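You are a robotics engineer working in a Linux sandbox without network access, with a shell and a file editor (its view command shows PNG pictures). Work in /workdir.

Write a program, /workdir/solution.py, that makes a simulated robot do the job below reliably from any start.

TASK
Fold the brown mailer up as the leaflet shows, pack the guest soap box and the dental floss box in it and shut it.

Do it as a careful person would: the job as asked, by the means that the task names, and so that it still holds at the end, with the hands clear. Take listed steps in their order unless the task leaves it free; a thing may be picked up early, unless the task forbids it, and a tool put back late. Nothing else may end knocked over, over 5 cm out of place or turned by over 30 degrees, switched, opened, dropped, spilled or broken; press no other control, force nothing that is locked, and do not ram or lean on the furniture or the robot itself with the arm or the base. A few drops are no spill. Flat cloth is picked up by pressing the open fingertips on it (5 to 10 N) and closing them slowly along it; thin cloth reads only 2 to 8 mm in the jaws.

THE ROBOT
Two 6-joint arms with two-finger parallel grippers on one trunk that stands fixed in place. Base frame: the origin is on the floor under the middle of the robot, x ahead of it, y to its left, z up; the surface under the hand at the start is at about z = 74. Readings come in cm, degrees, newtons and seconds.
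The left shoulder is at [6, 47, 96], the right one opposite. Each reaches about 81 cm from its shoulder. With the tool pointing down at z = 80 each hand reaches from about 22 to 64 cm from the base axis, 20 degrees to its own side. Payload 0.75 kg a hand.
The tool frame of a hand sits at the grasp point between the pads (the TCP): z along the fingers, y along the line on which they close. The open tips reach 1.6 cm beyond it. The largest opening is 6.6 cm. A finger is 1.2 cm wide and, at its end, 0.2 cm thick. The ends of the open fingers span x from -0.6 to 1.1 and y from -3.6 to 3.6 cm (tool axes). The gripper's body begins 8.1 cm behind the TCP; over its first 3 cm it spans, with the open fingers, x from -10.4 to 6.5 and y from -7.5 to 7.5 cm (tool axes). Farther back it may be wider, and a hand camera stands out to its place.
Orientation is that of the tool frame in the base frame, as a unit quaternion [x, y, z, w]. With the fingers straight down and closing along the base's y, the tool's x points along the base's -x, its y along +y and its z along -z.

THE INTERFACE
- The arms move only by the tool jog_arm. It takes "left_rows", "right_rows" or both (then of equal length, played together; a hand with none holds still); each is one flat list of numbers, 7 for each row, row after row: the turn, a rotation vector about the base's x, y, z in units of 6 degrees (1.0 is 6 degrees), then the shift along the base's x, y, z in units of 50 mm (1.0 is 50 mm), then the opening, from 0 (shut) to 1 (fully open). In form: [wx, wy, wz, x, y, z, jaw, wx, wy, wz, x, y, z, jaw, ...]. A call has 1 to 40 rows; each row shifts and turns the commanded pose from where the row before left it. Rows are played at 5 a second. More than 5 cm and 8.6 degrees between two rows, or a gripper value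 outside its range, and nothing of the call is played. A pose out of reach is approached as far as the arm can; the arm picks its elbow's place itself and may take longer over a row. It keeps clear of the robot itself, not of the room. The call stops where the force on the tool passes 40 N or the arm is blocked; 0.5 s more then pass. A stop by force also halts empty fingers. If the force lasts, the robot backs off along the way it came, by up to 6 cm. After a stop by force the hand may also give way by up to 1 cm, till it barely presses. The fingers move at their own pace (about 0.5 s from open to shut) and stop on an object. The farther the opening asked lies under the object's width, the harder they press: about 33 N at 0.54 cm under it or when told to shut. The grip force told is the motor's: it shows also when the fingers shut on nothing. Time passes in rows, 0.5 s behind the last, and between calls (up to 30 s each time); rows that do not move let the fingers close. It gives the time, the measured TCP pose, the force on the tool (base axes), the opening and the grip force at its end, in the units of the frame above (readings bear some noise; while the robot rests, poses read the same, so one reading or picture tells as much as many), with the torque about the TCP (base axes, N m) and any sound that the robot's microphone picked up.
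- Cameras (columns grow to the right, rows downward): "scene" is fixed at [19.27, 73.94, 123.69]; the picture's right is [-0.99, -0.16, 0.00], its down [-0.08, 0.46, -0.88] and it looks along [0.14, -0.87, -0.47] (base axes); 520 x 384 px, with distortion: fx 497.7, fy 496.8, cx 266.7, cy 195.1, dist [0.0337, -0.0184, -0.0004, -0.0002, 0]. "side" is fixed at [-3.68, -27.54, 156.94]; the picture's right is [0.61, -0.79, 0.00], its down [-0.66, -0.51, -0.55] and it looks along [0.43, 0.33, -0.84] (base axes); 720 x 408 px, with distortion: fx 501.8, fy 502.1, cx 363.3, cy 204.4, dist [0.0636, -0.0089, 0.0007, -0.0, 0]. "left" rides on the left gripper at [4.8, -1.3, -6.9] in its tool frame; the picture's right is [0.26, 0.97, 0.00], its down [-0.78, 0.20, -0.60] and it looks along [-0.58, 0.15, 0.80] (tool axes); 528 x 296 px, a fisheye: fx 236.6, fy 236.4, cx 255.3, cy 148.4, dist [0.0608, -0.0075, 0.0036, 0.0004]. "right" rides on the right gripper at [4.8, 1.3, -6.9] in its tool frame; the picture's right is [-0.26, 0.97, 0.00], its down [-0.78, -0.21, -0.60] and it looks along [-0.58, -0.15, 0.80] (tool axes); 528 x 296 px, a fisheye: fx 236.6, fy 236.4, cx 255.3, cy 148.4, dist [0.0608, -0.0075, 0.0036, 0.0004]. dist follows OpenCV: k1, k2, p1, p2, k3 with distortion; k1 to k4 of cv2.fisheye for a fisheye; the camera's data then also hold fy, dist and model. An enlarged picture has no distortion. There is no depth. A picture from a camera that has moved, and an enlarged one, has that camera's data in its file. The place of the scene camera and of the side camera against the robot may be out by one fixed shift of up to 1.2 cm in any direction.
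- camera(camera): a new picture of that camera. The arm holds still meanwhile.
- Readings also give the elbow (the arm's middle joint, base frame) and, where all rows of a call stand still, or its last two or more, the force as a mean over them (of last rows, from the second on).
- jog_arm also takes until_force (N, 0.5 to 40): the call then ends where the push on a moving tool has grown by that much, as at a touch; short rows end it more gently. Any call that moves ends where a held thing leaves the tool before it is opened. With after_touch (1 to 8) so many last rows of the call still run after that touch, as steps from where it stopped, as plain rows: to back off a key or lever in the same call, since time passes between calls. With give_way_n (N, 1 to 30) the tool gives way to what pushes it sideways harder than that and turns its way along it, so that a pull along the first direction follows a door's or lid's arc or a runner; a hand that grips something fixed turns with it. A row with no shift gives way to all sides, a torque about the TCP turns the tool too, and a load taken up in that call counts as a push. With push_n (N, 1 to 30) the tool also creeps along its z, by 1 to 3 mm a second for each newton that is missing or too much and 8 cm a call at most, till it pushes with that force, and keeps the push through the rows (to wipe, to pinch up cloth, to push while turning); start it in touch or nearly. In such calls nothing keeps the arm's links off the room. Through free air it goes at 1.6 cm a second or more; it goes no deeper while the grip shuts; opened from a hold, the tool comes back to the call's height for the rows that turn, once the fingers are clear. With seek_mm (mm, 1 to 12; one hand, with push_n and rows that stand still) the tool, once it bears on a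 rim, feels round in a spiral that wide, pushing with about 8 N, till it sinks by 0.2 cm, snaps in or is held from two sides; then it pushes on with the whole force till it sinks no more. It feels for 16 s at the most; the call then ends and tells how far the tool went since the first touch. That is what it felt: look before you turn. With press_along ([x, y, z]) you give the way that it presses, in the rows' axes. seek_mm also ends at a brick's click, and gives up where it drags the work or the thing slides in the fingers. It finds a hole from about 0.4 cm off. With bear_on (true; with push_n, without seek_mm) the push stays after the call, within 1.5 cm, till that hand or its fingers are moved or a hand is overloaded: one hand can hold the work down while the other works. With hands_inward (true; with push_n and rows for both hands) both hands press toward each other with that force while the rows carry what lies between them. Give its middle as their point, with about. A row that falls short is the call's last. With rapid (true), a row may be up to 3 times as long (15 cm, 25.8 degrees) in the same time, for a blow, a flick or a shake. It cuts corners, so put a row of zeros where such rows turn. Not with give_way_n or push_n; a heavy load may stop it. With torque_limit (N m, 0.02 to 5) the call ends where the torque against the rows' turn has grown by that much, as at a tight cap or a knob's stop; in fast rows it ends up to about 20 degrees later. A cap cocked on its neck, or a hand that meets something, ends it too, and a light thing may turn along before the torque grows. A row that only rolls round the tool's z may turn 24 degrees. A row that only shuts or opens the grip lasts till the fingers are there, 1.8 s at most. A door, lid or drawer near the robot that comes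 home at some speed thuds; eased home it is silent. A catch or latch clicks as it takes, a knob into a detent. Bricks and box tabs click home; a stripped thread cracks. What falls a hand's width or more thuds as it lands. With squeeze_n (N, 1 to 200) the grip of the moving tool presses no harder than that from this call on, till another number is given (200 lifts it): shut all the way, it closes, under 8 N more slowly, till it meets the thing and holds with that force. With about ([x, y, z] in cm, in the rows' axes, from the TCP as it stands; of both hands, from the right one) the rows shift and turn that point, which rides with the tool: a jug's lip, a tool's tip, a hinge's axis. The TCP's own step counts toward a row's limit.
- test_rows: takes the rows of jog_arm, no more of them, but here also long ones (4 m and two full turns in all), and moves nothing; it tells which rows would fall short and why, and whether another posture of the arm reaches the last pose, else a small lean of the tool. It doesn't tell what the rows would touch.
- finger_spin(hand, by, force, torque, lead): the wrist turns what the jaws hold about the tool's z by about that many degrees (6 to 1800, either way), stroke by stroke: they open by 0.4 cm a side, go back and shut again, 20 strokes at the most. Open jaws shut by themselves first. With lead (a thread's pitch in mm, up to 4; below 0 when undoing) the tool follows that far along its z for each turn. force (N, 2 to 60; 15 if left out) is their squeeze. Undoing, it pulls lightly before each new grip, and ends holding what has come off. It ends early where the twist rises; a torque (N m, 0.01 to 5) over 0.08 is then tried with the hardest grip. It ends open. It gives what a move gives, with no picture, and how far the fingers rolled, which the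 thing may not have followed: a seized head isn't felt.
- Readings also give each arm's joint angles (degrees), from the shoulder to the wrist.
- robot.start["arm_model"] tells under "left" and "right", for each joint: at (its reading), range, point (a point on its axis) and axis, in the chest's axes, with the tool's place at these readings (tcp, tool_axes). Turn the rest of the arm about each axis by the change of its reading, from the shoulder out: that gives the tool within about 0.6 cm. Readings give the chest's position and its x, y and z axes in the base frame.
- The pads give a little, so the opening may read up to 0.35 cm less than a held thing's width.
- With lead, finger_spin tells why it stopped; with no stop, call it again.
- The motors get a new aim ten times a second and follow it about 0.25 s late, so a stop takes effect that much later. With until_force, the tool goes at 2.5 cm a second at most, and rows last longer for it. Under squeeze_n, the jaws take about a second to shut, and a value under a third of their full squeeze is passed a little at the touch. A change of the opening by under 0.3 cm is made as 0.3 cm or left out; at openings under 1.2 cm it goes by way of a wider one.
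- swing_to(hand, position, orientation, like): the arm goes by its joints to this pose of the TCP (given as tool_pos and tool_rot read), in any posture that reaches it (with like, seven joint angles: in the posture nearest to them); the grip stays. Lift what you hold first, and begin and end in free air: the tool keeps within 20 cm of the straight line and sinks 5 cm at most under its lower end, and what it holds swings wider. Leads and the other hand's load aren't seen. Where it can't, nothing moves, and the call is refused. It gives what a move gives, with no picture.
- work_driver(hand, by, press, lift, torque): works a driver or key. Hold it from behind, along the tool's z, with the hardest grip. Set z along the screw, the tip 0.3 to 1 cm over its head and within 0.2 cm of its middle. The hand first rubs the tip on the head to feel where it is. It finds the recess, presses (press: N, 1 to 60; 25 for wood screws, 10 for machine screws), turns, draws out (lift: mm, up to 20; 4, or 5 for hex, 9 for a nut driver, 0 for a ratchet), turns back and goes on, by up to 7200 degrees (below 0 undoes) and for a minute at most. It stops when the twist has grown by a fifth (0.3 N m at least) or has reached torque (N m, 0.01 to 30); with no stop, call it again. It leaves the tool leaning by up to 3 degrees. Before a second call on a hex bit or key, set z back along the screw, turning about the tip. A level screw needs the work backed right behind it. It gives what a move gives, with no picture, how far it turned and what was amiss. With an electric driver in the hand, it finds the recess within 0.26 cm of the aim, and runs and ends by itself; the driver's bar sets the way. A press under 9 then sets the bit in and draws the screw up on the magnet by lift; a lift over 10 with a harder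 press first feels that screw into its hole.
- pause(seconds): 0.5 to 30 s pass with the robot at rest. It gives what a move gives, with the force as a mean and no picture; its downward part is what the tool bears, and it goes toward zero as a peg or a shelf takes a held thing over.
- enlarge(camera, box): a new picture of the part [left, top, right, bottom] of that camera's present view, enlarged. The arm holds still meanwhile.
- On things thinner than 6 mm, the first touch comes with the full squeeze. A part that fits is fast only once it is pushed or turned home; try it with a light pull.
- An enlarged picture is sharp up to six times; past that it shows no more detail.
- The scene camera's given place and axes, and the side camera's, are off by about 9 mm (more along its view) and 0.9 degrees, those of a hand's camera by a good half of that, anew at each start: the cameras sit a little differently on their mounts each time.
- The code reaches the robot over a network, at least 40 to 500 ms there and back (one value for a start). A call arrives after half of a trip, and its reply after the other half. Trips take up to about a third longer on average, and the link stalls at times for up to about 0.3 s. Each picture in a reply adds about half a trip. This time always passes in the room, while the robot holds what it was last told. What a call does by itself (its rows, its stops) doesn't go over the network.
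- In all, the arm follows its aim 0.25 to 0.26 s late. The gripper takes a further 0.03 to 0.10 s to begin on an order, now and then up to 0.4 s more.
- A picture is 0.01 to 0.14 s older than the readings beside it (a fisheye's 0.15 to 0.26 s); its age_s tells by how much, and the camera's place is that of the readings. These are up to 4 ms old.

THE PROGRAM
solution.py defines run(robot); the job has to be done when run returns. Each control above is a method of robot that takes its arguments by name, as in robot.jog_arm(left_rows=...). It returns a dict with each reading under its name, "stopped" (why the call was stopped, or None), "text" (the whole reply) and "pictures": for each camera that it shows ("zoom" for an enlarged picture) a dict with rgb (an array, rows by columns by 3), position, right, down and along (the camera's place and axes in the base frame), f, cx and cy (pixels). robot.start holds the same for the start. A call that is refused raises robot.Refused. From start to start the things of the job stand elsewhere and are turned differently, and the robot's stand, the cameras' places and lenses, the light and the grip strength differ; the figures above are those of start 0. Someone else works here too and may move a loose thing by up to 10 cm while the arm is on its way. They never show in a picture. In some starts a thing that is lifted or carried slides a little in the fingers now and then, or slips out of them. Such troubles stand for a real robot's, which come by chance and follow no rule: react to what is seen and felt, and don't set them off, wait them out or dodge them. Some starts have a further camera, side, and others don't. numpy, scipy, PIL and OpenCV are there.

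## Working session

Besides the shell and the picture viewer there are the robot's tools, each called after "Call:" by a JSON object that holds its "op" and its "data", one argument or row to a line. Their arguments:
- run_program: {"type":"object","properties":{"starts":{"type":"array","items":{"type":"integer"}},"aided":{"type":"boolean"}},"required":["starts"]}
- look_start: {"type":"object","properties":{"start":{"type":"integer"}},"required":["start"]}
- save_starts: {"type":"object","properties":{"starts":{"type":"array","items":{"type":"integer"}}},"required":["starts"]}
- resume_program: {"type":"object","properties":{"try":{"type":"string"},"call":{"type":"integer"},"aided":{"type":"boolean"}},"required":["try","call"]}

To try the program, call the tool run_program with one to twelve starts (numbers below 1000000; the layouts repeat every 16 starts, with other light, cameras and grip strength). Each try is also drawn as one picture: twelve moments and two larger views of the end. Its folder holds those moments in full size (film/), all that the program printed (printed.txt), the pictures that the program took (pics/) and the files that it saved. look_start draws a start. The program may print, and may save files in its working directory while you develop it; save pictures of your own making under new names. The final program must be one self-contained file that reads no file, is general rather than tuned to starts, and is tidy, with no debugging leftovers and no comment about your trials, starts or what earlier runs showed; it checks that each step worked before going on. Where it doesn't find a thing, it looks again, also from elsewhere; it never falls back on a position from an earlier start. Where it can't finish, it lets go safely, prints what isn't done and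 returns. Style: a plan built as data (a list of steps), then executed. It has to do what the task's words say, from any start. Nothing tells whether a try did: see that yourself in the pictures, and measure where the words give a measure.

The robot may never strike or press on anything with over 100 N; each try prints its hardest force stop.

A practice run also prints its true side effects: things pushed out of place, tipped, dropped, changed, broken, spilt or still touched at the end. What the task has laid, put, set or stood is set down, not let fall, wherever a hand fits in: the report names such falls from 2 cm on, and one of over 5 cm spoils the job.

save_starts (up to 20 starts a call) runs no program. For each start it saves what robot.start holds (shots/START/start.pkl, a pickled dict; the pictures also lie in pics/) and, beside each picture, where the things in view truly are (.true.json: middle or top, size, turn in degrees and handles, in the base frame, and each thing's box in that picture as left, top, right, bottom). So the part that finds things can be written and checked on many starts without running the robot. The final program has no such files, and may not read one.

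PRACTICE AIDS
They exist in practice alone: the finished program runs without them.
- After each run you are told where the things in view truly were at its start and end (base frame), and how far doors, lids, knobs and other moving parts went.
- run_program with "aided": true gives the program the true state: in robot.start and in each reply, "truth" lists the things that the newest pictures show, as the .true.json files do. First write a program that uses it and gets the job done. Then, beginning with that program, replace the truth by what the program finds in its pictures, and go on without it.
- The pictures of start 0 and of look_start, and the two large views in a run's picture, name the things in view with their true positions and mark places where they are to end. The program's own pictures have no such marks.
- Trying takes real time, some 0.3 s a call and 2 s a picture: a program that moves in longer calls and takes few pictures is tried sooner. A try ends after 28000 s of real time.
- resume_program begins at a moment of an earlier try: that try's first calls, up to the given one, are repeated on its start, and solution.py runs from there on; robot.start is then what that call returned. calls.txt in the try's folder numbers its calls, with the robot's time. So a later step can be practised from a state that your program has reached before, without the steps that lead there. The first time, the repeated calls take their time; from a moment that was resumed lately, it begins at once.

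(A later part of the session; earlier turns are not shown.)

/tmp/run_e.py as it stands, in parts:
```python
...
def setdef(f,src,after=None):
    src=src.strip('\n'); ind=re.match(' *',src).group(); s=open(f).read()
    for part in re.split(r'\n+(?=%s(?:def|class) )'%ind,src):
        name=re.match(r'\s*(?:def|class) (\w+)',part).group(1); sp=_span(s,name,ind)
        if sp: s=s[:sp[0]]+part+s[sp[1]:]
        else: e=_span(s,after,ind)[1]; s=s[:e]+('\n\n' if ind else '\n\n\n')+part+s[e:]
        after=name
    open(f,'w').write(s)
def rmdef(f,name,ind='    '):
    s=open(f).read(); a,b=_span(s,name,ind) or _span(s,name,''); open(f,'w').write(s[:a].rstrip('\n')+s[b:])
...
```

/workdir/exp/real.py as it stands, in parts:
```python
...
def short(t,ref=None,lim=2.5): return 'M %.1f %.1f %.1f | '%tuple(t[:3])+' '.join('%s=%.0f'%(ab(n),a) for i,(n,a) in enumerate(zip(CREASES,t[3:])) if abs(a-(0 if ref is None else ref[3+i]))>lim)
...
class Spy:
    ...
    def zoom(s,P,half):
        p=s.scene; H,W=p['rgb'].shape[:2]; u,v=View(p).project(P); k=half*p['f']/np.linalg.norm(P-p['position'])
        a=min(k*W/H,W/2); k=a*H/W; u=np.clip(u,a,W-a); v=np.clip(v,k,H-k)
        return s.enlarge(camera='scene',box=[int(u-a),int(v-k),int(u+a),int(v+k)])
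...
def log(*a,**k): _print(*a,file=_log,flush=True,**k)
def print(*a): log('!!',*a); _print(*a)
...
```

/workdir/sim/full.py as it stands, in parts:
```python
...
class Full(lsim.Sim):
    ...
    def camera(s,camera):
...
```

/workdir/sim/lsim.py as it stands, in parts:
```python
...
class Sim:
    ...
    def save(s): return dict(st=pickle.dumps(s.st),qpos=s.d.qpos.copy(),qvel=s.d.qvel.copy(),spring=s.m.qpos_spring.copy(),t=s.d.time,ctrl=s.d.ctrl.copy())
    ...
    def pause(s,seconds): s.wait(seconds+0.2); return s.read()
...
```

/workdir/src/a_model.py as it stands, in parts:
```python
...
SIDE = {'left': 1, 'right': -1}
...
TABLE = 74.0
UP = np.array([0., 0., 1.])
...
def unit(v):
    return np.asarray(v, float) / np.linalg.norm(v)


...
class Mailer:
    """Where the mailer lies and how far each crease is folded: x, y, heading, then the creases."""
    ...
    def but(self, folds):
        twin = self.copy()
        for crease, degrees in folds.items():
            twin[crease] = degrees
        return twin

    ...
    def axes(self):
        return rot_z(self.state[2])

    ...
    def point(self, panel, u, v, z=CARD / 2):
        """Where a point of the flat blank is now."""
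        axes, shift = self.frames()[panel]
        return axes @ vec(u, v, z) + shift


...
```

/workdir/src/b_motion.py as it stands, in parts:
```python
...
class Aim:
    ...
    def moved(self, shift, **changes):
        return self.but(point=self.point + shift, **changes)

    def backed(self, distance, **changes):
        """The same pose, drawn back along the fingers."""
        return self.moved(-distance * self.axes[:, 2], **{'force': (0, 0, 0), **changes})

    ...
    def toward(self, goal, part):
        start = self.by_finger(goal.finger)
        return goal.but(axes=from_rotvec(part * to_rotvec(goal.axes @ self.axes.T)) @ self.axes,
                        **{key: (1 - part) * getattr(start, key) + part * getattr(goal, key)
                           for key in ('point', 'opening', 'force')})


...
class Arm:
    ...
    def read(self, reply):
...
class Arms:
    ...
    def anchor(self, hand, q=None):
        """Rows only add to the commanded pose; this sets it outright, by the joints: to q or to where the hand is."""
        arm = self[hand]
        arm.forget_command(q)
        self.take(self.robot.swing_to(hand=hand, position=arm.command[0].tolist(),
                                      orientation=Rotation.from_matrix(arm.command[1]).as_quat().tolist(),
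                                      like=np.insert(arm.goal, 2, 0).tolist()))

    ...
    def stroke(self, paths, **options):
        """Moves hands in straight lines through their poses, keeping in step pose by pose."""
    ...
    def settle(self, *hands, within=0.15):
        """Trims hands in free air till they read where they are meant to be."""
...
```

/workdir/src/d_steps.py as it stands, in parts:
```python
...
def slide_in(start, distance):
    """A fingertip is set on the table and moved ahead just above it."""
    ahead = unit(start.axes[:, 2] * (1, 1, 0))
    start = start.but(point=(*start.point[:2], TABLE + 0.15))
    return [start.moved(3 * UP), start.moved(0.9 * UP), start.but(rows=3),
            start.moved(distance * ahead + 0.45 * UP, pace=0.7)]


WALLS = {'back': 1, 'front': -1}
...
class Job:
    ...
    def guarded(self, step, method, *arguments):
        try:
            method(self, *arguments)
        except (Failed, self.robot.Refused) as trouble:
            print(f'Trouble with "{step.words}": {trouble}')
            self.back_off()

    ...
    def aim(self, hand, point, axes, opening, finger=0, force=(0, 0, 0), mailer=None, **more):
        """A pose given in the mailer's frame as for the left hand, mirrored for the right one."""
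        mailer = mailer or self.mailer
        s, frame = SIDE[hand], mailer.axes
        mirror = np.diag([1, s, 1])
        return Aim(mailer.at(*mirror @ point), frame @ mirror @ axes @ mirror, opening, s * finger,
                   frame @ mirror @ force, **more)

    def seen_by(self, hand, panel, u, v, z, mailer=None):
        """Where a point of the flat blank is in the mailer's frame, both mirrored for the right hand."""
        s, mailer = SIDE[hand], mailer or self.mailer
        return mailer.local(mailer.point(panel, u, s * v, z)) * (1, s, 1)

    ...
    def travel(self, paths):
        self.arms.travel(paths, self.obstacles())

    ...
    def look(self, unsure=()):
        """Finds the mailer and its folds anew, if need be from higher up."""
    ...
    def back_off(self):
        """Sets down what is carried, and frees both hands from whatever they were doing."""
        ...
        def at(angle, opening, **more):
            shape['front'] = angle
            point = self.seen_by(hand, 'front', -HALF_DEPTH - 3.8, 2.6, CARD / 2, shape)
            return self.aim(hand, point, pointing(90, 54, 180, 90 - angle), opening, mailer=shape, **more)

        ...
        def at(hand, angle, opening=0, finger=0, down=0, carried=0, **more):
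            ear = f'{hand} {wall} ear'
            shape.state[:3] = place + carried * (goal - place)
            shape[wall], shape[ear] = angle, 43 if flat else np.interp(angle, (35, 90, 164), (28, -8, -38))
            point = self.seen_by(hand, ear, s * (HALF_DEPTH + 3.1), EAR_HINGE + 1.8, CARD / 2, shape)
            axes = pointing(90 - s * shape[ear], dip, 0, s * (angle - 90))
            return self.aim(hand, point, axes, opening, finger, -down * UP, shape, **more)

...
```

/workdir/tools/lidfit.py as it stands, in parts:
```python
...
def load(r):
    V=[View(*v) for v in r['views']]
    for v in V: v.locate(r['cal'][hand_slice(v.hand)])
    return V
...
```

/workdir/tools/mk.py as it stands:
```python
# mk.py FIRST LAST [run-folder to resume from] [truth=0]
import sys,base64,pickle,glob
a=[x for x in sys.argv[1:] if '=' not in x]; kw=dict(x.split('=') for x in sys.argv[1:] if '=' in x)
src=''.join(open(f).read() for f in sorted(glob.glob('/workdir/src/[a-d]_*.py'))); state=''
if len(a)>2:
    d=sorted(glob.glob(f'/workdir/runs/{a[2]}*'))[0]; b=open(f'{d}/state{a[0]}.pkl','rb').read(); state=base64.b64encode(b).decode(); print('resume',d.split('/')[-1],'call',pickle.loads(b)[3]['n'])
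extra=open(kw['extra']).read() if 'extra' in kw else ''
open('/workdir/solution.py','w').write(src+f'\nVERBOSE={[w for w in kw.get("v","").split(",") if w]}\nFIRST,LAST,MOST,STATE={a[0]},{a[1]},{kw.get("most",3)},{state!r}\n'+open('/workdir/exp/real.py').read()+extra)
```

View /workdir/runs/096_start106/film.png

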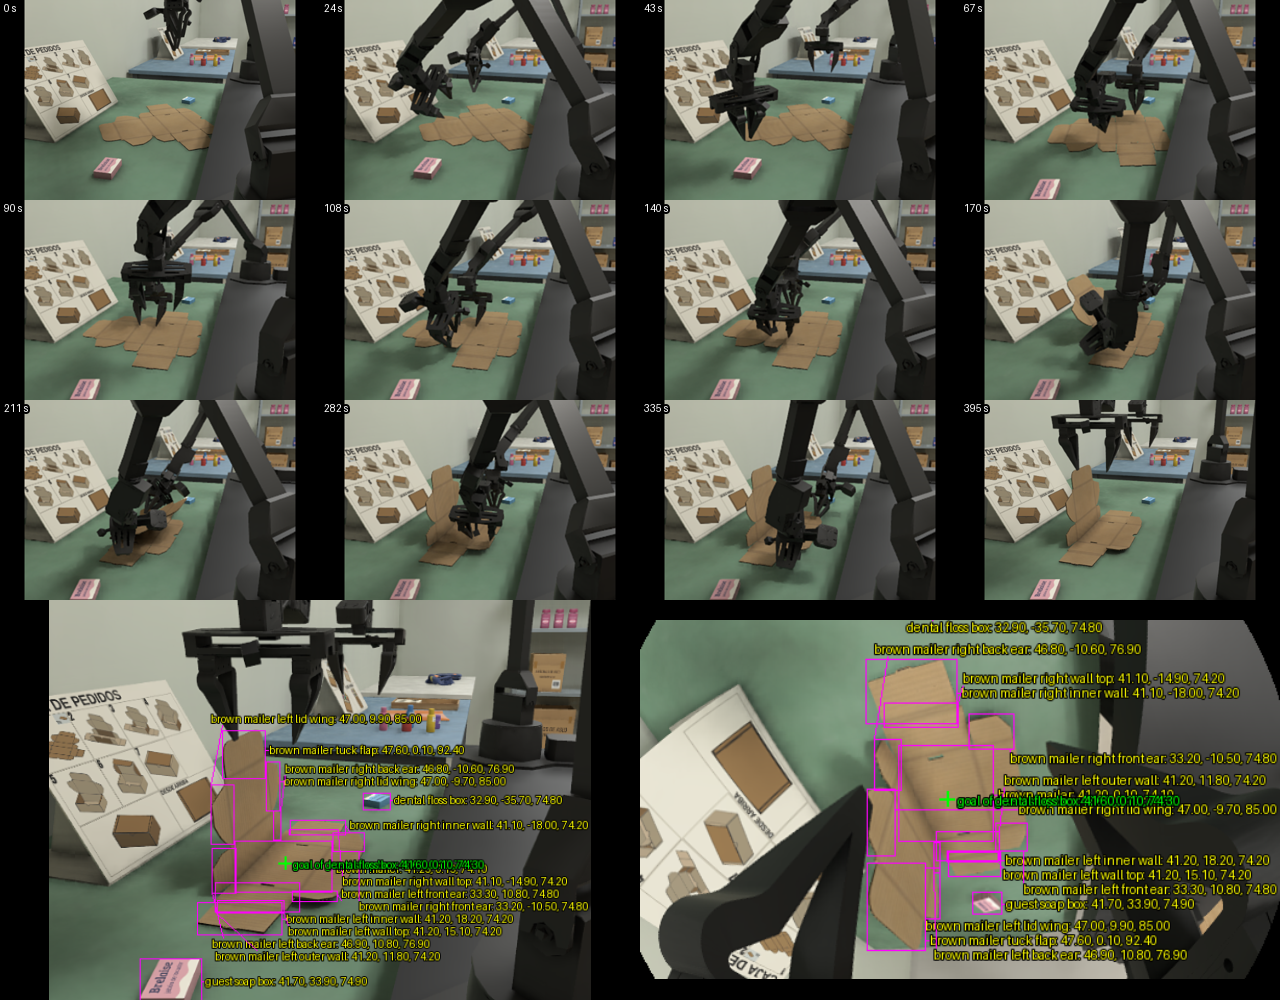

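```bash
cd /workdir && sed -n '186,237p' runs/096_start106/calls.txt | cut -c1-100 | tr '\n' ';'; ls runs/096_start106/film; sed -n 1,312p src/b_motion.py
```

```text
186 303.2 s camera;187 305.5 s jog_arm;188 307.0 s jog_arm;189 308.1 s pause;190 308.2 s camera;191 308.4 s camera;192 312.4 s jog_arm;193 313.5 s jog_arm;194 315.4 s jog_arm;195 318.1 s jog_arm;196 320.7 s jog_arm;197 324.2 s jog_arm;198 325.3 s pause;199 325.4 s camera;200 325.6 s camera;201 330.8 s jog_arm;202 331.8 s jog_arm;203 332.6 s jog_arm;204 333.4 s jog_arm;205 335.3 s jog_arm;206 338.0 s jog_arm;207 340.6 s jog_arm;208 344.3 s jog_arm;209 345.4 s pause;210 345.5 s camera;211 345.7 s camera;212 351.0 s jog_arm;213 352.0 s jog_arm;214 352.9 s jog_arm;215 353.7 s jog_arm;216 355.6 s jog_arm;217 358.2 s jog_arm;218 360.9 s jog_arm;219 364.4 s jog_arm;220 365.5 s pause;221 365.6 s camera;222 365.8 s camera;223 371.1 s jog_arm;224 372.1 s jog_arm;225 372.9 s jog_arm;226 373.8 s jog_arm;227 375.6 s jog_arm;228 378.2 s jog_arm;229 380.9 s jog_arm;230 384.3 s jog_arm;231 385.5 s pause;232 385.6 s camera;233 385.8 s camera;234 389.1 s jog_arm;235 390.6 s swing_to;236 392.1 s swing_to;237 394.9 s jog_arm;00_0s.png
01_24s.png
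02_43s.png
03_67s.png
04_90s.png
05_108s.png
06_140s.png
07_170s.png
08_211s.png
09_282s.png
10_335s.png
11_395s.png


# ---------------------------------------------------------------- moving the arms

SLACK = vec(0.08, 0.73, 0.46, 0.2, 0.2, 0.2)          # degrees a joint trails its command
GIVE = vec(0.68, 0.21, 0.25, 0.6, 0.3, 1.5)           # degrees a joint gives per N m
ROW_SHIFT, ROW_TURN = 4.95, 8.5
FULL_SQUEEZE, GENTLE_SQUEEZE = 200, 10


class Bumped(Failed):
    """A move was stopped by force."""


class Aim:
    """A pose for a hand: where a fingertip (finger +1 or -1) or the point between both (0) is to be.

    force is what the hand is to exert there, pace the cm per row on the way, rows the least rows."""

    def __init__(self, point, axes, opening, finger=0, force=(0, 0, 0), pace=1.5, rows=1):
        self.point, self.axes, self.opening, self.finger = vec(*point), axes, opening, finger
        self.force, self.pace, self.rows = vec(*force), pace, rows

    def tcp(self):
        return self.point - self.axes @ (TIP + (0, self.finger * self.opening / 2, 0))

    def but(self, **changes):
        return Aim(**{**vars(self), **changes})

    def moved(self, shift, **changes):
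        return self.but(point=self.point + shift, **changes)

    def backed(self, distance, **changes):
        """The same pose, drawn back along the fingers."""
        return self.moved(-distance * self.axes[:, 2], **{'force': (0, 0, 0), **changes})

    def by_finger(self, finger):
        return self.moved(self.axes[:, 1] * (finger - self.finger) * self.opening / 2, finger=finger)

    def rows_to(self, goal):
        start = self.by_finger(goal.finger)
        angle = np.linalg.norm(to_rotvec(goal.axes @ self.axes.T))
        return int(np.ceil(max(np.linalg.norm(goal.point - start.point) / goal.pace, angle / 6.5, goal.rows) - 1e-6))

    def toward(self, goal, part):
        start = self.by_finger(goal.finger)
        return goal.but(axes=from_rotvec(part * to_rotvec(goal.axes @ self.axes.T)) @ self.axes,
                        **{key: (1 - part) * getattr(start, key) + part * getattr(goal, key)
                           for key in ('point', 'opening', 'force')})


def hand_balls(hand, opening):
    """Balls (x, y, z, radius) in the tool frame that cover a hand and its wrist."""
    w = opening / 2
    balls = [(5.4, -1.4 * SIDE[hand], -8.3, 1.8), (-9.8, 0, -11.6, 3.3), (-6, 0, -11.6, 3.3),
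             (-0.5, 0, -12, 4.3), (-0.5, 0, -16, 4.3), (0, 0, -20, 4.3)]
    for s in (1, -1):
        balls += [(0.3, s * (w + 0.2), 1.0, 0.8), (0.2, s * (w + 0.6), -0.8, 1.6), (0, s * (w + 1.2), -3.2, 2.5),
                  (0, s * (w + 1.7), -6, 3.0), (-0.2, s * 3.0, -9.2, 2.5), (-0.2, s * 6.0, -9.2, 2.5)]
    return np.array(balls)


class Arm:
    """Turns true poses into rows, allowing for the joints' offsets, slack, sag and give."""

    def __init__(self, hand, reply):
        self.hand = hand
        self.offsets = np.zeros(6)
        self.trim = np.zeros(6)
        self.sense = np.zeros(6)
        self.squeeze = FULL_SQUEEZE
        self.read(reply)
        self.forget_command()

    def read(self, reply):
        hand = self.hand
        self.tcp = np.array(reply[hand + '_tool_pos'])
        self.tool = Rotation.from_quat(reply[hand + '_tool_rot']).as_matrix()
        self.force = np.array(reply[hand + '_wrist_force'])
        self.width = reply[hand + '_grip_width']
        q = np.delete(reply[hand + '_joint angles'], 2)
        position, tool, axes, places = forward(hand, q)
        slopes = np.vstack([np.radians(np.cross(axes, position - places)).T * 8, axes.T * 0.8, np.eye(6)])
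        misfit = np.r_[(self.tcp - position) * 8, to_rotvec(self.tool @ tool.T) * 0.8, np.zeros(6)]
        self.reading = q + np.linalg.lstsq(slopes, misfit, rcond=None)[0]

    @property
    def joints(self):
        return self.reading + self.offsets

    def pose(self, finger=0, q=None):
        """Where the hand truly is, or would be at joint angles q."""
        position, tool = forward(self.hand, self.joints if q is None else q)[:2]
        return Aim(position + tool @ TIP, tool, self.width).by_finger(finger)

    def forget_command(self, q=None):
        """Takes the arm to be commanded to true joint angles q, or to where it stands."""
        self.wanted = self.joints if q is None else q
        self.aim, self.goal = self.pose(q=self.wanted), self.wanted - self.offsets
        self.trim, self.sense = np.zeros(6), np.zeros(6)
        self.command = self.command_for(self.goal - self.sag(self.goal))

    def command_for(self, q):
        return forward(self.hand, np.clip(q, JOINT_LOW - 1.5, JOINT_HIGH + 1.5))[:2]

    def correct(self, offsets):
        """Takes new joint offsets, without moving."""
        self.wanted = self.wanted + offsets - self.offsets
        self.offsets = offsets
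        self.aim = self.pose(q=self.wanted)

    def sag(self, q):
        _, tool, _, places = forward(self.hand, q)
        elbow, wrist = places[2:4] - places[0]
        moment = (0.82 * elbow + 1.25 * wrist + 7.2 * tool[:, 2])[:2] @ unit(wrist[:2]) * 0.0981
        return vec(0, 0.195 * moment, 0, 0, 0, 0)

    def solve(self, aim, like):
        """The joint angles for a pose that lie nearest to like, and how far they are from possible."""
        sets, short = inverse(self.hand, aim.tcp(), aim.axes)
        q = min((like + wrap(q - like) for q in sets), key=lambda q: np.abs(q - like).sum())
        return q, short + np.abs(q - np.clip(q, JOINT_LOW, JOINT_HIGH)).max() / 10

    def strain(self, aims, like):
        """How far from possible it is to go through some poses, beginning with joint angles near like."""
        q, worst = self.solve(aims[0], like)
        for before, after in zip(aims, aims[1:]):
            for part in (0.33, 0.67, 1):
                q, excess = self.solve(before.toward(after, part), q)
                worst = max(worst, excess)
        return worst

    def posture(self, aims):
        """The joint angles at the first pose from which all the others are best reached in one go."""
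        return min(inverse(self.hand, aims[0].tcp(), aims[0].axes)[0], key=lambda q: 1000 * self.strain(aims, q)
                   + np.abs(q - self.wanted).max() + 120 * (q[4] * self.wanted[4] < 0))

    def row(self, q, opening, force):
        """The row that brings the true joint angles to q, pressing with force."""
        position, tool, axes, places = forward(self.hand, q)
        torque = np.cross(axes, position + tool @ TIP - places) @ force / 100
        goal = q - self.offsets + self.trim
        self.sense = np.clip(self.sense + (goal - self.goal) / 0.08, -1, 1)
        self.wanted, self.goal = q, goal
        position, tool = self.command_for(goal + GIVE * torque + SLACK * self.sense - self.sag(q))
        shift, spin = position - self.command[0], to_rotvec(tool @ self.command[1].T)
        part = 1 / max(1, np.linalg.norm(shift) / ROW_SHIFT, np.linalg.norm(spin) / ROW_TURN)
        self.behind = part < 1
        self.command = (self.command[0] + part * shift, from_rotvec(part * spin) @ self.command[1])
        return [*(part * spin / 6), *(part * shift / 5), np.clip(opening / FULL_OPEN, 0, 1)]

    def balls(self, q, opening):
        position, tool, _, places = forward(self.hand, q)
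        balls = hand_balls(self.hand, opening)
        balls[:, :3] = balls[:, :3] @ tool.T + position
        return np.vstack([balls, [(*(places[3] + part * (places[2] - places[3])), 4) for part in (0.2, 0.4, 0.6)]])


def apart(balls, others):
    """For each of some balls, the gap to the nearest of some others."""
    return (np.linalg.norm(balls[:, None, :3] - others[None, :, :3], axis=2) - others[:, 3]).min(1) - balls[:, 3]


def clearance(balls, others):
    """The least gap between some balls and other balls, the table and the robot's own deck."""
    deck = np.hypot(np.maximum(balls[:, 0] - 17.5, 0), np.maximum(balls[:, 2] - 84.5, 0))
    return min(apart(balls, others).min(), (np.minimum(deck, balls[:, 2] - TABLE) - balls[:, 3]).min())


class Arms:
    """Both arms: straight strokes through poses, and free travel that keeps clear of things."""

    def __init__(self, robot):
        self.robot = robot
        self.arms = {hand: Arm(hand, robot.start) for hand in SIDE}
        self.heard = ''

    def __getitem__(self, hand):
        return self.arms[hand]

    def take(self, reply):
        self.heard += reply['text']
        for arm in self.arms.values():
            arm.read(reply)

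    def wait(self, seconds):
        self.take(self.robot.pause(seconds=seconds))

    def anchor(self, hand, q=None):
        """Rows only add to the commanded pose; this sets it outright, by the joints: to q or to where the hand is."""
        arm = self[hand]
        arm.forget_command(q)
        self.take(self.robot.swing_to(hand=hand, position=arm.command[0].tolist(),
                                      orientation=Rotation.from_matrix(arm.command[1]).as_quat().tolist(),
                                      like=np.insert(arm.goal, 2, 0).tolist()))

    def play(self, tracks, **options):
        """Plays, for each hand, a list of (joint angles, opening, force)."""
        done = 0
        while done < max(map(len, tracks.values())) or any(self[hand].behind for hand in tracks):
            rows, count = {hand + '_rows': [] for hand in tracks}, 0
            while count < 40 and (done + count < max(map(len, tracks.values()))
                                  or any(self[hand].behind for hand in tracks)):
                for hand, track in tracks.items():
                    rows[hand + '_rows'] += map(float, self[hand].row(*track[min(done + count, len(track) - 1)]))
                count += 1
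            reply = self.robot.jog_arm(**rows, squeeze_n=min(self[hand].squeeze for hand in tracks), **options)
            self.take(reply)
            if reply['stopped']:
                meant = {hand: (arm.aim, arm.wanted) for hand, arm in self.arms.items()}
                for arm in self.arms.values():
                    arm.forget_command()
                if 'left the tool' not in reply['stopped']:
                    raise Bumped(reply['stopped'])
                count = min(count, int(re.search(r'row (\d+)|$', reply['stopped'])[1] or count))
                for hand, (aim, wanted) in meant.items():
                    self[hand].aim = aim
                    tracks.setdefault(hand, [(wanted, aim.opening, aim.force)])
            elif 'out of reach' in reply['text']:
                if max(map(float, re.findall(r'short by ([\d.]+) cm', reply['text'])), default=9) > 1.5:
                    for hand in tracks:
                        self.anchor(hand)
                    raise Bumped('a pose was out of reach')
                for hand in tracks:
                    aim = self[hand].aim
                    self.anchor(hand, self[hand].wanted)
                    self[hand].aim = aim
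            done += count

    def stroke(self, paths, **options):
        """Moves hands in straight lines through their poses, keeping in step pose by pose."""
        tracks = {hand: [] for hand in paths}
        for index in range(max(map(len, paths.values()))):
            goals = {hand: path[min(index, len(path) - 1)] for hand, path in paths.items()}
            count = max(self[hand].aim.rows_to(goals[hand]) for hand, path in paths.items() if index < len(path))
            for hand, goal in goals.items():
                arm, track = self[hand], tracks[hand]
                for k in range(count):
                    aim = arm.aim.toward(goal, (k + 1) / count)
                    track.append((arm.solve(aim, track[-1][0] if track else arm.wanted)[0], aim.opening, aim.force))
                arm.aim = goal
        self.play(tracks, **options)

    def settle(self, *hands, within=0.15):
        """Trims hands in free air till they read where they are meant to be."""
        for _ in range(2):
            off = [hand for hand in hands
                   if np.linalg.norm(self[hand].pose(self[hand].aim.finger).point - self[hand].aim.point) > within]
            if not off:
                break
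            for hand in off:
                error = self[hand].wanted - self[hand].joints
                self[hand].trim += 0.7 * np.clip(error, -1, 1) * (np.abs(error) > (0.06, 0.06, 0.1, 0.25, 0.15, 0.4))
            self.stroke({hand: [self[hand].aim.but(rows=1)] for hand in off})

    def route(self, hand, goal, opening, obstacles):
        """A joint path from where the hand is to the joint angles goal, bowed as far as it needs to keep clear."""
        arm = self[hand]
        start = arm.wanted
        ends = [forward(hand, q)[3][3] for q in (start, goal)]
        widest = max(opening, arm.aim.opening)
        need = min(2.0, *(clearance(arm.balls(q, widest), obstacles) - 0.3 for q in (start, goal)))

        def joints_at(part, bow):
            wrist = ends[0] + part * (ends[1] - ends[0]) + bow * min(1, 1.6 * sin(180 * part))
            late = np.clip((part - 0.15) / 0.7, 0, 1) if bow.any() else part
            return np.r_[inverse(hand, wrist + WRIST_TO_TCP * UP, np.eye(3))[0][0][:3],
                         (start + late * (goal - start))[3:]]

        best = None
        for back, out, up in [(0, 0, 0), (0, 0, 4), (0, 4, 4), (0, 0, 9), (0, 8, 8), (4, 4, 14), (0, 14, 14),
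                              (6, 10, 22), (0, 20, 24)]:
            bow = vec(-back, SIDE[hand] * out, up)
            gap = min(clearance(arm.balls(joints_at(part, bow), widest), obstacles) for part in np.linspace(0, 1, 25))
            if best is None or gap > best[0]:
                best = (gap, bow)
            if gap >= need:
                break
        parts = np.linspace(0, 1, 41)
        path = [joints_at(part, best[1]) for part in parts]
        poses = [forward(hand, q)[:2] for q in path]
        effort = np.cumsum([0] + [max(np.linalg.norm(b[0] - a[0]) / 4, np.linalg.norm(to_rotvec(b[1] @ a[1].T)) / 7.8,
                                      np.abs(q - p).max() / 12, 1e-6)
                                  for a, b, p, q in zip(poses, poses[1:], path, path[1:])])
        steps = np.linspace(0, effort[-1], int(effort[-1]) + 2)[1:]
        return [joints_at(part, best[1]) for part in np.interp(steps, effort, parts)]

    def travel(self, paths, obstacles):
        """Takes hands through free air to the first pose of their paths; in turn if they would meet on the way."""
        goals = {hand: self[hand].posture(path) for hand, path in paths.items()}

        def way(hand, other_at):
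            near = np.vstack([obstacles, self[OTHER[hand]].balls(other_at, self[OTHER[hand]].aim.opening)])
            return self.route(hand, goals[hand], paths[hand][0].opening, near)

        def gap(legs):
            at, gaps = {hand: self[hand].wanted for hand in SIDE}, [1.5]
            for leg in legs:
                for k in range(max(map(len, leg.values()))):
                    at.update({hand: route[min(k, len(route) - 1)] for hand, route in leg.items()})
                    gaps.append(apart(*(self[hand].balls(at[hand], FULL_OPEN) for hand in SIDE)).min())
            return min(gaps)

        choices = [[{hand: way(hand, goals.get(OTHER[hand], self[OTHER[hand]].wanted)) for hand in paths}]]
        if len(paths) == 2 and gap(choices[0]) < 1.5:
            choices += [[{hand: way(hand, self[OTHER[hand]].wanted)}, {OTHER[hand]: choices[0][0][OTHER[hand]]}]
                        for hand in SIDE]
        for leg in max(choices, key=gap):
            self.cross(leg, {hand: path[0].opening for hand, path in paths.items()})
        for hand, path in paths.items():
            self[hand].aim = path[0]
```

```bash
cd /workdir && python3 -c "
from PIL import Image
im=Image.open('runs/096_start106/film/10_335s.png'); print(im.size); w,h=im.size
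im.crop((int(w*.25),int(h*.4),int(w*.85),h)).resize((1100,int(1100*h/w)),Image.LANCZOS).save('view/a.png')"; python3 tools/mk.py 0 10 most=1 v=wall
```

```text
(640, 400)
```

View /workdir/view/a.png

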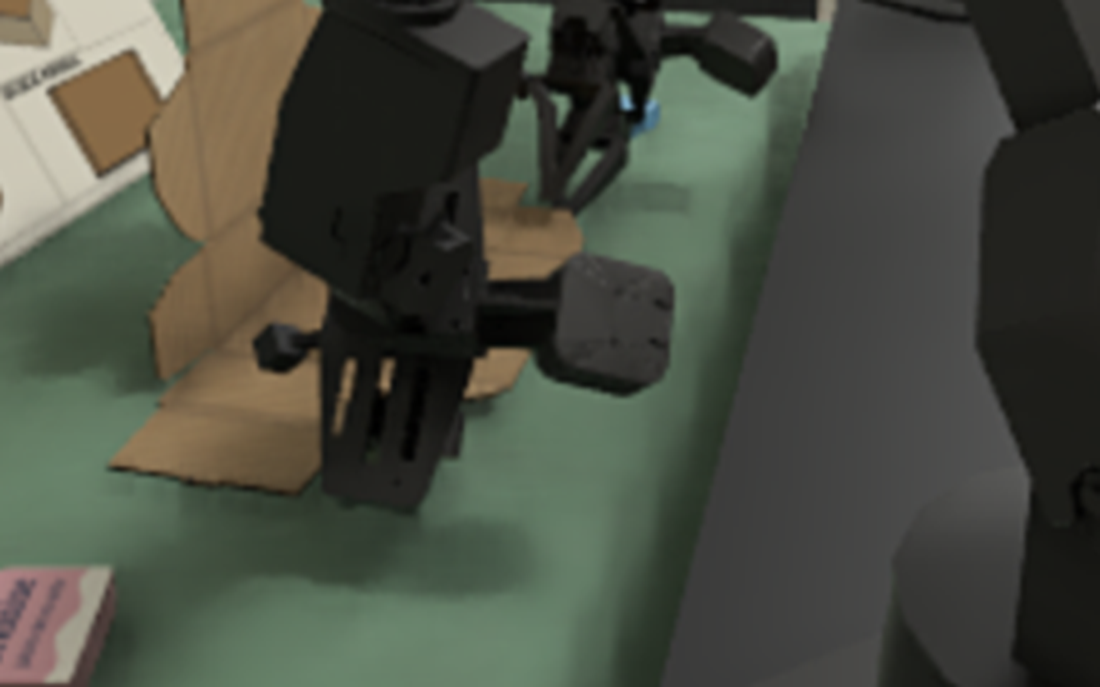

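Call:
{"op": "run_program", "data": {
  "starts": [106],
  "aided": true
}}

```text
start 106: the program ran to its end; ended at 68 s after 63 calls; force stops 0; side effects: none; picture: runs/097_start106/film.png
truly, at the start (base frame, cm): brown mailer middle [32.9, -10.9, 74.1], turned -54.0 degrees; guest soap box middle [41.5, 24.1, 74.9], turned -87.0 degrees; brown mailer inside top [33.2, -10.7, 74.3], turned -54.0 degrees; dental floss box middle [32.9, -35.7, 74.8], turned 74.0 degrees; brown mailer right front ear middle [32.7, -24.2, 74.1], turned to -0.0 degrees (shut 90.0, open 0.0); brown mailer right wall top middle [41.6, -23.1, 74.1], turned to -0.0 degrees (shut 90.0, open 0.0); brown mailer right outer wall middle [39.7, -20.5, 74.1], turned to -0.0 degrees (shut 90.0, open 0.0); brown mailer right inner wall middle [43.5, -25.6, 74.1], turned to -0.0 degrees (shut 90.0, open 0.0); brown mailer right back ear middle [45.6, -15.0, 74.1], turned to 0.0 degrees (shut 90.0, open 0.0); brown mailer front wall middle [26.4, -15.6, 74.1], turned to 0.0 degrees (shut 90.0, open 0.0); brown mailer back wall middle [39.5, -6.2, 74.1], turned to -0.0 degrees (shut 90.0, open 0.0); brown mailer left back ear middle [33.1, 2.4, 74.1], turned to 0.0 degrees (shut 90.0, open 0.0); brown mailer left wall top middle [24.2, 1.3, 74.1], turned to -0.0 degrees (shut 90.0, open 0.0); brown mailer left outer wall middle [26.1, -1.3, 74.1], turned to -0.0 degrees (shut 90.0, open 0.0); brown mailer left inner wall middle [22.4, 3.9, 74.1], turned to -0.0 degrees (shut 90.0, open 0.0); brown mailer right lid wing middle [51.6, -9.6, 74.1], turned to 0.0 degrees (shut 90.0, open 0.0)
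truly, at the end (base frame, cm): brown mailer middle [32.6, -2.0, 74.2], turned -74.0 degrees; guest soap box middle [41.5, 34.0, 74.9], turned -75.0 degrees; brown mailer inside top [33.0, -1.9, 74.3], turned -74.0 degrees; dental floss box middle [32.9, -35.7, 74.8], turned 74.0 degrees; brown mailer left inner wall middle [27.7, 15.4, 74.2], turned to -0.0 degrees (shut 90.0, open 0.0); brown mailer right front ear middle [28.0, -14.5, 74.2], turned to 0.0 degrees (shut 90.0, open 0.0); brown mailer right wall top middle [36.7, -16.4, 74.2], turned to 0.0 degrees (shut 90.0, open 0.0); brown mailer left wall top middle [28.5, 12.4, 74.2], turned to -0.0 degrees (shut 90.0, open 0.0); brown mailer right inner wall middle [37.6, -19.5, 74.2], turned to -0.0 degrees (shut 90.0, open 0.0); brown mailer right outer wall middle [35.9, -13.3, 74.2], turned to 0.0 degrees (shut 90.0, open 0.0); brown mailer left outer wall middle [29.4, 9.3, 74.2], turned to 0.0 degrees (shut 90.0, open 0.0); brown mailer left back ear middle [37.3, 10.5, 74.2], turned to 0.0 degrees (shut 90.0, open 0.0); brown mailer right back ear middle [43.2, -10.2, 74.2], turned to 0.0 degrees (shut 90.0, open 0.0); brown mailer left lid wing middle [45.3, 11.8, 74.2], turned to 0.0 degrees (shut 90.0, open 0.0); brown mailer left front ear middle [22.1, 6.1, 74.2], turned to 0.0 degrees (shut 90.0, open 0.0); brown mailer front wall middle [24.9, -4.2, 74.2], turned to 0.0 degrees (shut 90.0, open 0.0)
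truly, parts that move: brown mailer right front ear turns from 90 (shut) to 0 (open) degrees: -0 at the start, -0 to -0 on the way, 0 at the end; brown mailer right wall top turns from 90 (shut) to 0 (open) degrees: -0 at the start, -0 to -0 on the way, 0 at the end; brown mailer right outer wall turns from 90 (shut) to 0 (open) degrees: -0 at the start, -0 to -0 on the way, 0 at the end; brown mailer right inner wall turns from 90 (shut) to 0 (open) degrees: -0 at the start, -0 to -0 on the way, -0 at the end; brown mailer right back ear turns from 90 (shut) to 0 (open) degrees: 0 at the start, 0 to 0 on the way, 0 at the end; brown mailer front wall turns from 90 (shut) to 0 (open) degrees: 0 at the start, 0 to 0 on the way, 0 at the end; brown mailer back wall turns from 90 (shut) to 0 (open) degrees: -0 at the start, -0 to -0 on the way, -0 at the end; brown mailer left back ear turns from 90 (shut) to 0 (open) degrees: 0 at the start, 0 to 0 on the way, 0 at the end
```

```bash
cd /workdir && cut -c1-200 runs/097_start106/log.txt | tail -60
```

```text
   cal [ 32.68 -10.91  36.21] err [-0.22 -0.01  0.21] share 0.87
#1 [0] find mailer t37 c41 M 32.7 -10.9 36.1 |  
#2 [1] slide guest soap box aside t55 c55 M 32.7 -10.9 36.1 |  [41.  34.1] 
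#3 [3] line mailer up t68 c63 M 32.4 -2.0 16.4 |  UNDONE
```

```bash
cd /workdir && cat > exp/x_106.py <<'EOF'

_work=work
def work(job,plan):
    job.holds={}; job.seen=False
    for h in SIDE: job.arms.anchor(h)
    job.mailer=Mailer(41,0,0).but({'back':86,'left back ear':-10,'right back ear':-10,'left front ear':16,'right front ear':16}); job.look(); log(short(job.mailer.state),job.eyes.calibration)
    return _work(job,plan)
def together(self, path_of, settle_at):
    paths = {hand: path_of(hand) for hand in SIDE}
    self.travel(paths)
    self.arms.stroke({hand: path[1:settle_at + 1] for hand, path in paths.items()})
    self.arms.settle(*SIDE)
    for k in (2,3):
        was={h:self.arms[h].aim for h in SIDE}
        for f in (.25,.5,.75,1): self.arms.stroke({h:[was[h].toward(p[k],f).but(rows=1)] for h,p in paths.items()}); r=self.robot.pause(seconds=.5); log('        T',r['left_wrist_torque'],r['right_wrist_torque'])
        self.robot.zoom(self.arms['left'].aim.point,5); self.robot.camera(camera='left')
    self.arms.stroke({hand: path[4:] for hand, path in paths.items()})
if 'rows' in VERBOSE: Job.together=together
EOF
python3 tools/mk.py 3 10 097_start106 most=1 v=wall,rows extra=exp/x_106.py
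```

```text
resume 097_start106 call 63
```

Call:
{"op": "resume_program", "data": {
  "try": "096_start106",
  "call": 200,
  "aided": true
}}

```text
start 106: the program ran to its end; ended at 375 s after 38 calls; force stops 1, the hardest at 47 N; side effects: none; picture: runs/098_start106/film.png
truly, at the start (base frame, cm): brown mailer middle [32.9, -10.9, 74.1], turned -54.0 degrees; guest soap box middle [41.5, 24.1, 74.9], turned -87.0 degrees; brown mailer inside top [33.2, -10.7, 74.3], turned -54.0 degrees; dental floss box middle [32.9, -35.7, 74.8], turned 74.0 degrees; brown mailer right front ear middle [32.7, -24.2, 74.1], turned to -0.0 degrees (shut 90.0, open 0.0); brown mailer right wall top middle [41.6, -23.1, 74.1], turned to -0.0 degrees (shut 90.0, open 0.0); brown mailer right outer wall middle [39.7, -20.5, 74.1], turned to -0.0 degrees (shut 90.0, open 0.0); brown mailer right inner wall middle [43.5, -25.6, 74.1], turned to -0.0 degrees (shut 90.0, open 0.0); brown mailer right back ear middle [45.6, -15.0, 74.1], turned to 0.0 degrees (shut 90.0, open 0.0); brown mailer front wall middle [26.4, -15.6, 74.1], turned to 0.0 degrees (shut 90.0, open 0.0); brown mailer back wall middle [39.5, -6.2, 74.1], turned to -0.0 degrees (shut 90.0, open 0.0); brown mailer left back ear middle [33.1, 2.4, 74.1], turned to 0.0 degrees (shut 90.0, open 0.0); brown mailer left wall top middle [24.2, 1.3, 74.1], turned to -0.0 degrees (shut 90.0, open 0.0); brown mailer left outer wall middle [26.1, -1.3, 74.1], turned to -0.0 degrees (shut 90.0, open 0.0); brown mailer left inner wall middle [22.4, 3.9, 74.1], turned to -0.0 degrees (shut 90.0, open 0.0); brown mailer right lid wing middle [51.6, -9.6, 74.1], turned to 0.0 degrees (shut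 90.0, open 0.0)
truly, at the end (base frame, cm): brown mailer middle [41.7, 0.0, 74.1], turned -91.0 degrees; guest soap box middle [41.7, 33.9, 74.9], turned -75.0 degrees; brown mailer inside top [42.1, 0.0, 74.3], turned -91.0 degrees; dental floss box middle [32.9, -35.7, 74.8], turned 74.0 degrees; brown mailer left lid wing middle [48.3, 9.8, 84.9], turned to 0.8 degrees (shut 90.0, open 0.0); brown mailer right lid wing middle [48.2, -9.9, 84.9], turned to 0.1 degrees (shut 90.0, open 0.0); brown mailer left inner wall middle [41.9, 18.1, 74.2], turned to 0.1 degrees (shut 90.0, open 0.0); brown mailer right inner wall middle [41.5, -18.1, 74.2], turned to -0.0 degrees (shut 90.0, open 0.0); brown mailer left wall top middle [41.9, 15.0, 74.2], turned to 0.2 degrees (shut 90.0, open 0.0); brown mailer right wall top middle [41.6, -15.0, 74.2], turned to 0.0 degrees (shut 90.0, open 0.0); brown mailer right front ear middle [34.4, -10.5, 76.2], turned to 22.1 degrees (shut 90.0, open 0.0); brown mailer left front ear middle [34.6, 10.7, 76.2], turned to 22.3 degrees (shut 90.0, open 0.0); brown mailer left back ear middle [47.7, 10.7, 76.8], turned to -10.0 degrees (shut 90.0, open 0.0); brown mailer left outer wall middle [41.8, 11.8, 74.2], turned to 0.4 degrees (shut 90.0, open 0.0); brown mailer right outer wall middle [41.6, -11.7, 74.2], turned to 0.5 degrees (shut 90.0, open 0.0); brown mailer right back ear middle [47.4, -10.8, 76.8], turned to -8.9 degrees (shut 90.0, open 0.0)
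truly, parts that move: brown mailer right front ear turns from 90 (shut) to 0 (open) degrees: -0 at the start, -0 to 41.8 on the way, 22.1 at the end; brown mailer right wall top turns from 90 (shut) to 0 (open) degrees: -0 at the start, -0 to -0 on the way, 0 at the end; brown mailer right outer wall turns from 90 (shut) to 0 (open) degrees: -0 at the start, -0 to 0.5 on the way, 0.5 at the end; brown mailer right inner wall turns from 90 (shut) to 0 (open) degrees: -0 at the start, -0 to -0 on the way, -0 at the end; brown mailer right back ear turns from 90 (shut) to 0 (open) degrees: 0 at the start, -34.6 to 42.8 on the way, -8.9 at the end; brown mailer front wall turns from 90 (shut) to 0 (open) degrees: 0 at the start, 0 to 56.9 on the way, 56.9 at the end; brown mailer back wall turns from 90 (shut) to 0 (open) degrees: -0 at the start, -0 to 149.2 on the way, 86.6 at the end; brown mailer left back ear turns from 90 (shut) to 0 (open) degrees: 0 at the start, -34.9 to 41.7 on the way, -10 at the end
```

```bash
cd /workdir && cut -c1-260 runs/098_start106/log.txt | tail -60; ls runs/098_start106/pics | grep png
```

```text
M 40.9 0.1 0.4 | back=85 lbe=-11 lfe=14 rbe=-10 rfe=14 [-0.76 -0.43  0.04  1.5   2.09  2.82 -0.44 -0.31 -0.34  0.17 -0.31 -0.26 -0.08 -0.09  0.11  0.67  0.01 -4.15  0.77 -0.06 -0.13 -0.03 -0.3  -0.43]
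      l aim [-8.56 14.12  1.05] d [-0.01  0.03  0.06] F [-2.  3.  4.] 3.6
      r aim [ -8.56 -14.12   1.05] d [-0.05 -0.1   0.03] F [-3. -3.  5.] 3.6
      l aim [-8.56 14.12  0.83] d [-0.03  0.02  0.06] F [-4.  3.  6.] 3.6
      r aim [ -8.56 -14.12   0.83] d [-0.04 -0.1   0.07] F [-3. -2.  4.] 3.6
        T [0.31, -0.09, -0.02] [-0.2, -0.04, -0.01]
      l aim [-8.56 14.12  0.6 ] d [-0.04  0.04  0.03] F [-4.  3.  4.] 3.6
      r aim [ -8.56 -14.12   0.6 ] d [-0.06 -0.11  0.01] F [-4. -3.  4.] 3.6
        T [0.27, -0.07, -0.03] [-0.23, -0.05, -0.04]
      l aim [-8.56 14.12  0.38] d [-0.04  0.03  0.1 ] F [-3.  3.  4.] 3.6
      r aim [ -8.56 -14.12   0.38] d [-0.07 -0.11  0.09] F [-4. -3.  5.] 3.6
        T [0.26, -0.08, -0.02] [-0.2, -0.05, -0.03]
      l aim [-8.56 14.12  0.15] d [-0.01  0.01  0.25] F [-6.  6. 11.] 3.57
      r aim [ -8.56 -14.12   0.15] d [-0.06 -0.05  0.09] F [-3. -4.  4.] 3.6
        T [0.42, 0.03, 0.02] [-0.21, -0.05, -0.02]
      l aim [-8.52 13.52  0.26] d [-0.02  0.58  0.13] F [-9. 14. 15.] 3.53
      r aim [ -8.52 -13.52   0.26] d [-0.08 -0.09  0.13] F [-4. -4.  3.] 3.6
        T [0.22, 0.2, -0.15] [0.21, 0.03, 0.05]
      l aim [-8.47 12.92  0.38] d [0.11 1.   0.01] F [-9. 17. 15.] 3.53
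      r aim [ -8.47 -12.92   0.38] d [-0.04 -0.19  0.03] F [-5. -4.  4.] 3.6
        T [-0.15, 0.05, 0.0] [0.22, 0.07, 0.01]
      l aim [-8.43 12.32  0.49] d [-0.07  0.19  0.01] F [-4.  4.  3.] 3.6
      r aim [ -8.43 -12.32   0.49] d [ 0.03 -0.21  0.01] F [-4. -4.  4.] 3.6
        T [-0.19, 0.05, -0.11] [0.21, 0.08, 0.01]
      l aim [-8.39 11.72  0.6 ] d [ 0.08  0.15 -0.01] F [-3.  4.  3.] 3.6
      r aim [ -8.39 -11.72   0.6 ] d [ 0.05 -0.24  0.01] F [-4. -4.  3.] 3.6
        T [-0.2, 0.08, -0.02] [0.21, 0.08, 0.03]
      l aim [-5.62  9.85  3.44] d [0.35 0.1  0.53] F [-5.  4. 10.] 0.21
      r aim [-5.76 -9.77  3.44] d [ 0.5  -0.31  0.34] F [-5. -5.  9.] 0.21
   wait c96 M 41.7 -0.1 0.0 | front=57 back=83 lbe=-10 lfe=42 rbe=-9 rfe=42 
      l aim [-5.24 14.23  6.46] d [ 0.01  0.32 -0.15] F [ 6. -3. -6.] 3.99
      r aim [ -5.44 -14.15   6.46] d [-0.19 -0.03 -0.09] F [ 6.  4. -6.] 3.99
#4 [10] lift front wall t375 c101 M 41.3 0.1 0.0 | front=27 back=82 lbe=-11 lfe=23 rbe=-10 rfe=23 
236_right.png
237_scene.png
242_left.png
243_right.png
254_zoom.png
256_left.png
265_zoom.png
266_left.png
270_zoom.png
271_zoom.png
275_left.png
276_right.png
```

```bash
cd /workdir && tools/e <<'EOF'
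rmdef(D,'slide_in')
setdef(D,'''    def slide_under(self, start, distance, gap):
        """A fingertip goes ahead midway between the table and an edge lifted by gap; higher after a stopped move."""
        height = np.clip(gap / 2 + 0.1, 0.42, 0.7) + 0.15 * self.troubles
        start = start.but(point=(*start.point[:2], TABLE + height))
        return [start.moved(2.5 * UP), start.moved(0.5 * UP), start.but(rows=3),
                start.moved(distance * unit(start.axes[:, 2] * (1, 1, 0)) + 0.1 * UP, pace=0.7)]
''',after='flick_ear')
setdef(D,'''    def ear_gap(self, hand, wall):
        return self.seen_by(hand, f'{hand} {wall} ear', 7.5 * WALLS[wall], 13.2, 0)[2]

    def side_gap(self, hand):
        return self.seen_by(hand, hand + ' inner', 0, 20.85, 0)[2]
''',after='flick_ear')
sub(D,"""            path = slide_in(at(hand, 0, 3.6, s).backed(5.9), 2.4) if start < 12 else \\
                [at(hand, start, 5).backed(distance) for distance in (8, 5, 2.5, 0)]
""","""            if start < 12:
                path = self.slide_under(at(hand, 0, 3.6, s).backed(5.9), 2.4, self.ear_gap(hand, wall))
            else:
                path = [at(hand, start, 5).backed(distance) for distance in (8, 5, 2.5, 0)]
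""")
sub(D,"slide_in(at(22.2, 0), 2) + arc","self.slide_under(at(22.2, 0), 2, 0.7 * self.side_gap(hand)) + arc")
sub(D,"return self.seen_by(hand, hand + ' inner', 0, 20.85, 0)[2] > 0.8 or","return self.side_gap(hand) > 0.8 or")
sub(D,"return self.mailer[f'{hand} {wall} ear'] > 7 or self.mailer[wall] > 12","return self.mailer[f'{hand} {wall} ear'] > 8 or self.mailer[wall] > 12")
sub(D,"""        self.guarded(step, *step.act)
""","""        self.troubles = 0 if self.guarded(step, *step.act) else self.troubles + 1
""")
sub(D,"""        try:
            method(self, *arguments)
        except (Failed, self.robot.Refused) as trouble:
            print(f'Trouble with "{step.words}": {trouble}')
            self.back_off()
""","""        try:
            method(self, *arguments)
        except (Failed, self.robot.Refused) as trouble:
            print(f'Trouble with "{step.words}": {trouble}')
            self.back_off()
            return False
        return True
""")
sub(D,"        self.holds = {}\n        self.secured","        self.troubles = 0           # how many steps in a row were broken off\n        self.holds = {}\n        self.secured")
EOF
sed -n 1,22p src/d_steps.py; cat > /tmp/w.py <<'EOF'
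import sys,glob,pickle,numpy as np
exec(''.join(open(f).read() for f in sorted(glob.glob('/workdir/src/[a-d]_*.py'))))
def M(s): m=Mailer(0,0,0); m.state=s; return m
out=[];o2=[]
for p in sys.argv[1:]:
  for d in sorted(glob.glob(f'/workdir/runs/{p}_*')):
    rec=[r for r in pickle.load(open(d+'/views.pkl','rb')) if r['kind']=='track']
    for h,s in(('left',20),('right',22)):
        r=[x for x in rec if x['step']==s][0]
        out.append(tuple(round(float(M(r[k]).point(h+' inner',0,SIDE[h]*20.85,0)[2]-TABLE),1) for k in('got','true')))
        for w,s in(('back',5),('front',10)):
            r=[x for x in rec if x['step']==s][-1]
            o2.append(tuple(round(float(M(r[k]).point(f'{h} {w} ear',7.5*WALLS[w],SIDE[h]*13.2,0)[2]-TABLE),1) for k in('got','true')))
print(*sorted(out)); print(*sorted(o2))
EOF
python3 /tmp/w.py 072 073 079 087 091;  python3 tools/mk.py 3 21 097_start106 most=8 v=raise,lift.front extra=exp/x_106.py
```

```text
# ---------------------------------------------------------------- the steps

def pointing(heading, dip, roll=0, lean=0):
    """Tool axes in the mailer's frame, as for the left hand.

    heading 0 points to the lid and 90 inward, dip 90 is straight down; roll 0 has the hand camera
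    underneath; lean then tips the whole hand toward the robot."""
    return rot_y(-lean) @ rot_z(-heading) @ rot_y(90 + dip) @ rot_z(roll)


WALLS = {'back': 1, 'front': -1}
ROLL = ('outer', 'top', 'inner')
INSIDE_PIN = ('pin', (0.3, 2.5), (90, 70, 60, 12))
PACKING = pointing(0, 70, 180)
ELBOW_ROOM = 30.5           # the hands work low over the table this far to either side of the mailer


class Job:
    def __init__(self, robot):
        self.robot = robot
(0.8, 0.9) (0.9, 0.9) (0.9, 1.0) (0.9, 1.0) (1.1, 1.1) (1.2, 1.0) (1.2, 1.1) (1.2, 1.1) (1.2, 1.2) (1.2, 1.2) (1.2, 1.3) (1.2, 1.4) (1.2, 1.4) (1.3, 1.0) (1.3, 1.1) (1.3, 1.2) (1.3, 1.3) (1.3, 1.3) (1.3, 1.3) (1.3, 1.4) (1.3, 1.5) (1.4, 1.2) (1.4, 1.5) (1.4, 1.5) (1.4, 1.5) (1.5, 1.4) (1.5, 1.6) (1.6, 1.6) (1.7, 1.4) (1.7, 1.7) (1.7, 1.8) (1.7, 1.8) (1.8, 1.6) (1.8, 1.7) (1.8, 1.9) (1.8, 1.9) (1.8, 1.9) (1.9, 1.9) (1.9, 2.0) (2.1, 2.1) (2.6, 2.8) (2.7, 2.7)
(0.7, 0.7) (0.8, 0.9) (0.9, 0.9) (1.0, 1.0) (1.0, 1.3) (1.1, 1.1) (1.1, 1.1) (1.1, 1.1) (1.1, 1.1) (1.1, 1.1) (1.1, 1.1) (1.1, 1.2) (1.1, 1.2) (1.1, 1.2) (1.1, 1.2) (1.1, 1.2) (1.1, 1.3) (1.1, 1.3) (1.2, 1.3) (1.2, 1.3) (1.2, 1.3) (1.2, 1.3) (1.2, 1.3) (1.2, 1.3) (1.2, 1.3) (1.2, 1.3) (1.2, 1.4) (1.2, 1.4) (1.2, 1.4) (1.2, 1.4) (1.2, 1.4) (1.3, 1.3) (1.3, 1.4) (1.3, 1.4) (1.3, 1.4) (1.3, 1.4) (1.3, 1.4) (1.3, 1.4) (1.3, 1.4) (1.3, 1.4) (1.3, 1.5) (1.3, 1.5) (1.3, 1.5) (1.3, 1.5) (1.3, 1.5) (1.3, 1.5) (1.3, 1.5) (1.3, 1.5) (1.4, 1.5) (1.4, 1.5) (1.4, 1.5) (1.4, 1.5) (1.4, 1.5) (1.4, 1.5) (1.4, 1.5) (1.4, 1.5) (1.4, 1.5) (1.4, 1.5) (1.4, 1.5) (1.4, 1.6) (1.4, 1.6) (1.4, 1.6) (1.4, 1.6) (1.4, 1.6) (1.4, 1.6) (1.4, 1.6) (1.4, 1.6) (1.5, 1.5) (1.5, 1.6) (1.5, 1.6) (1.5, 1.6) (1.5, 1.6) (1.5, 1.6) (1.5, 1.6) (1.5, 1.6) (1.5, 1.6) (1.5, 1.6) (1.5, 1.7) (1.5, 1.7) (1.6,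 1.7) (1.6, 1.7) (1.6, 1.7) (1.6, 1.8) (1.9, 2.1)
resume 097_start106 call 63
```

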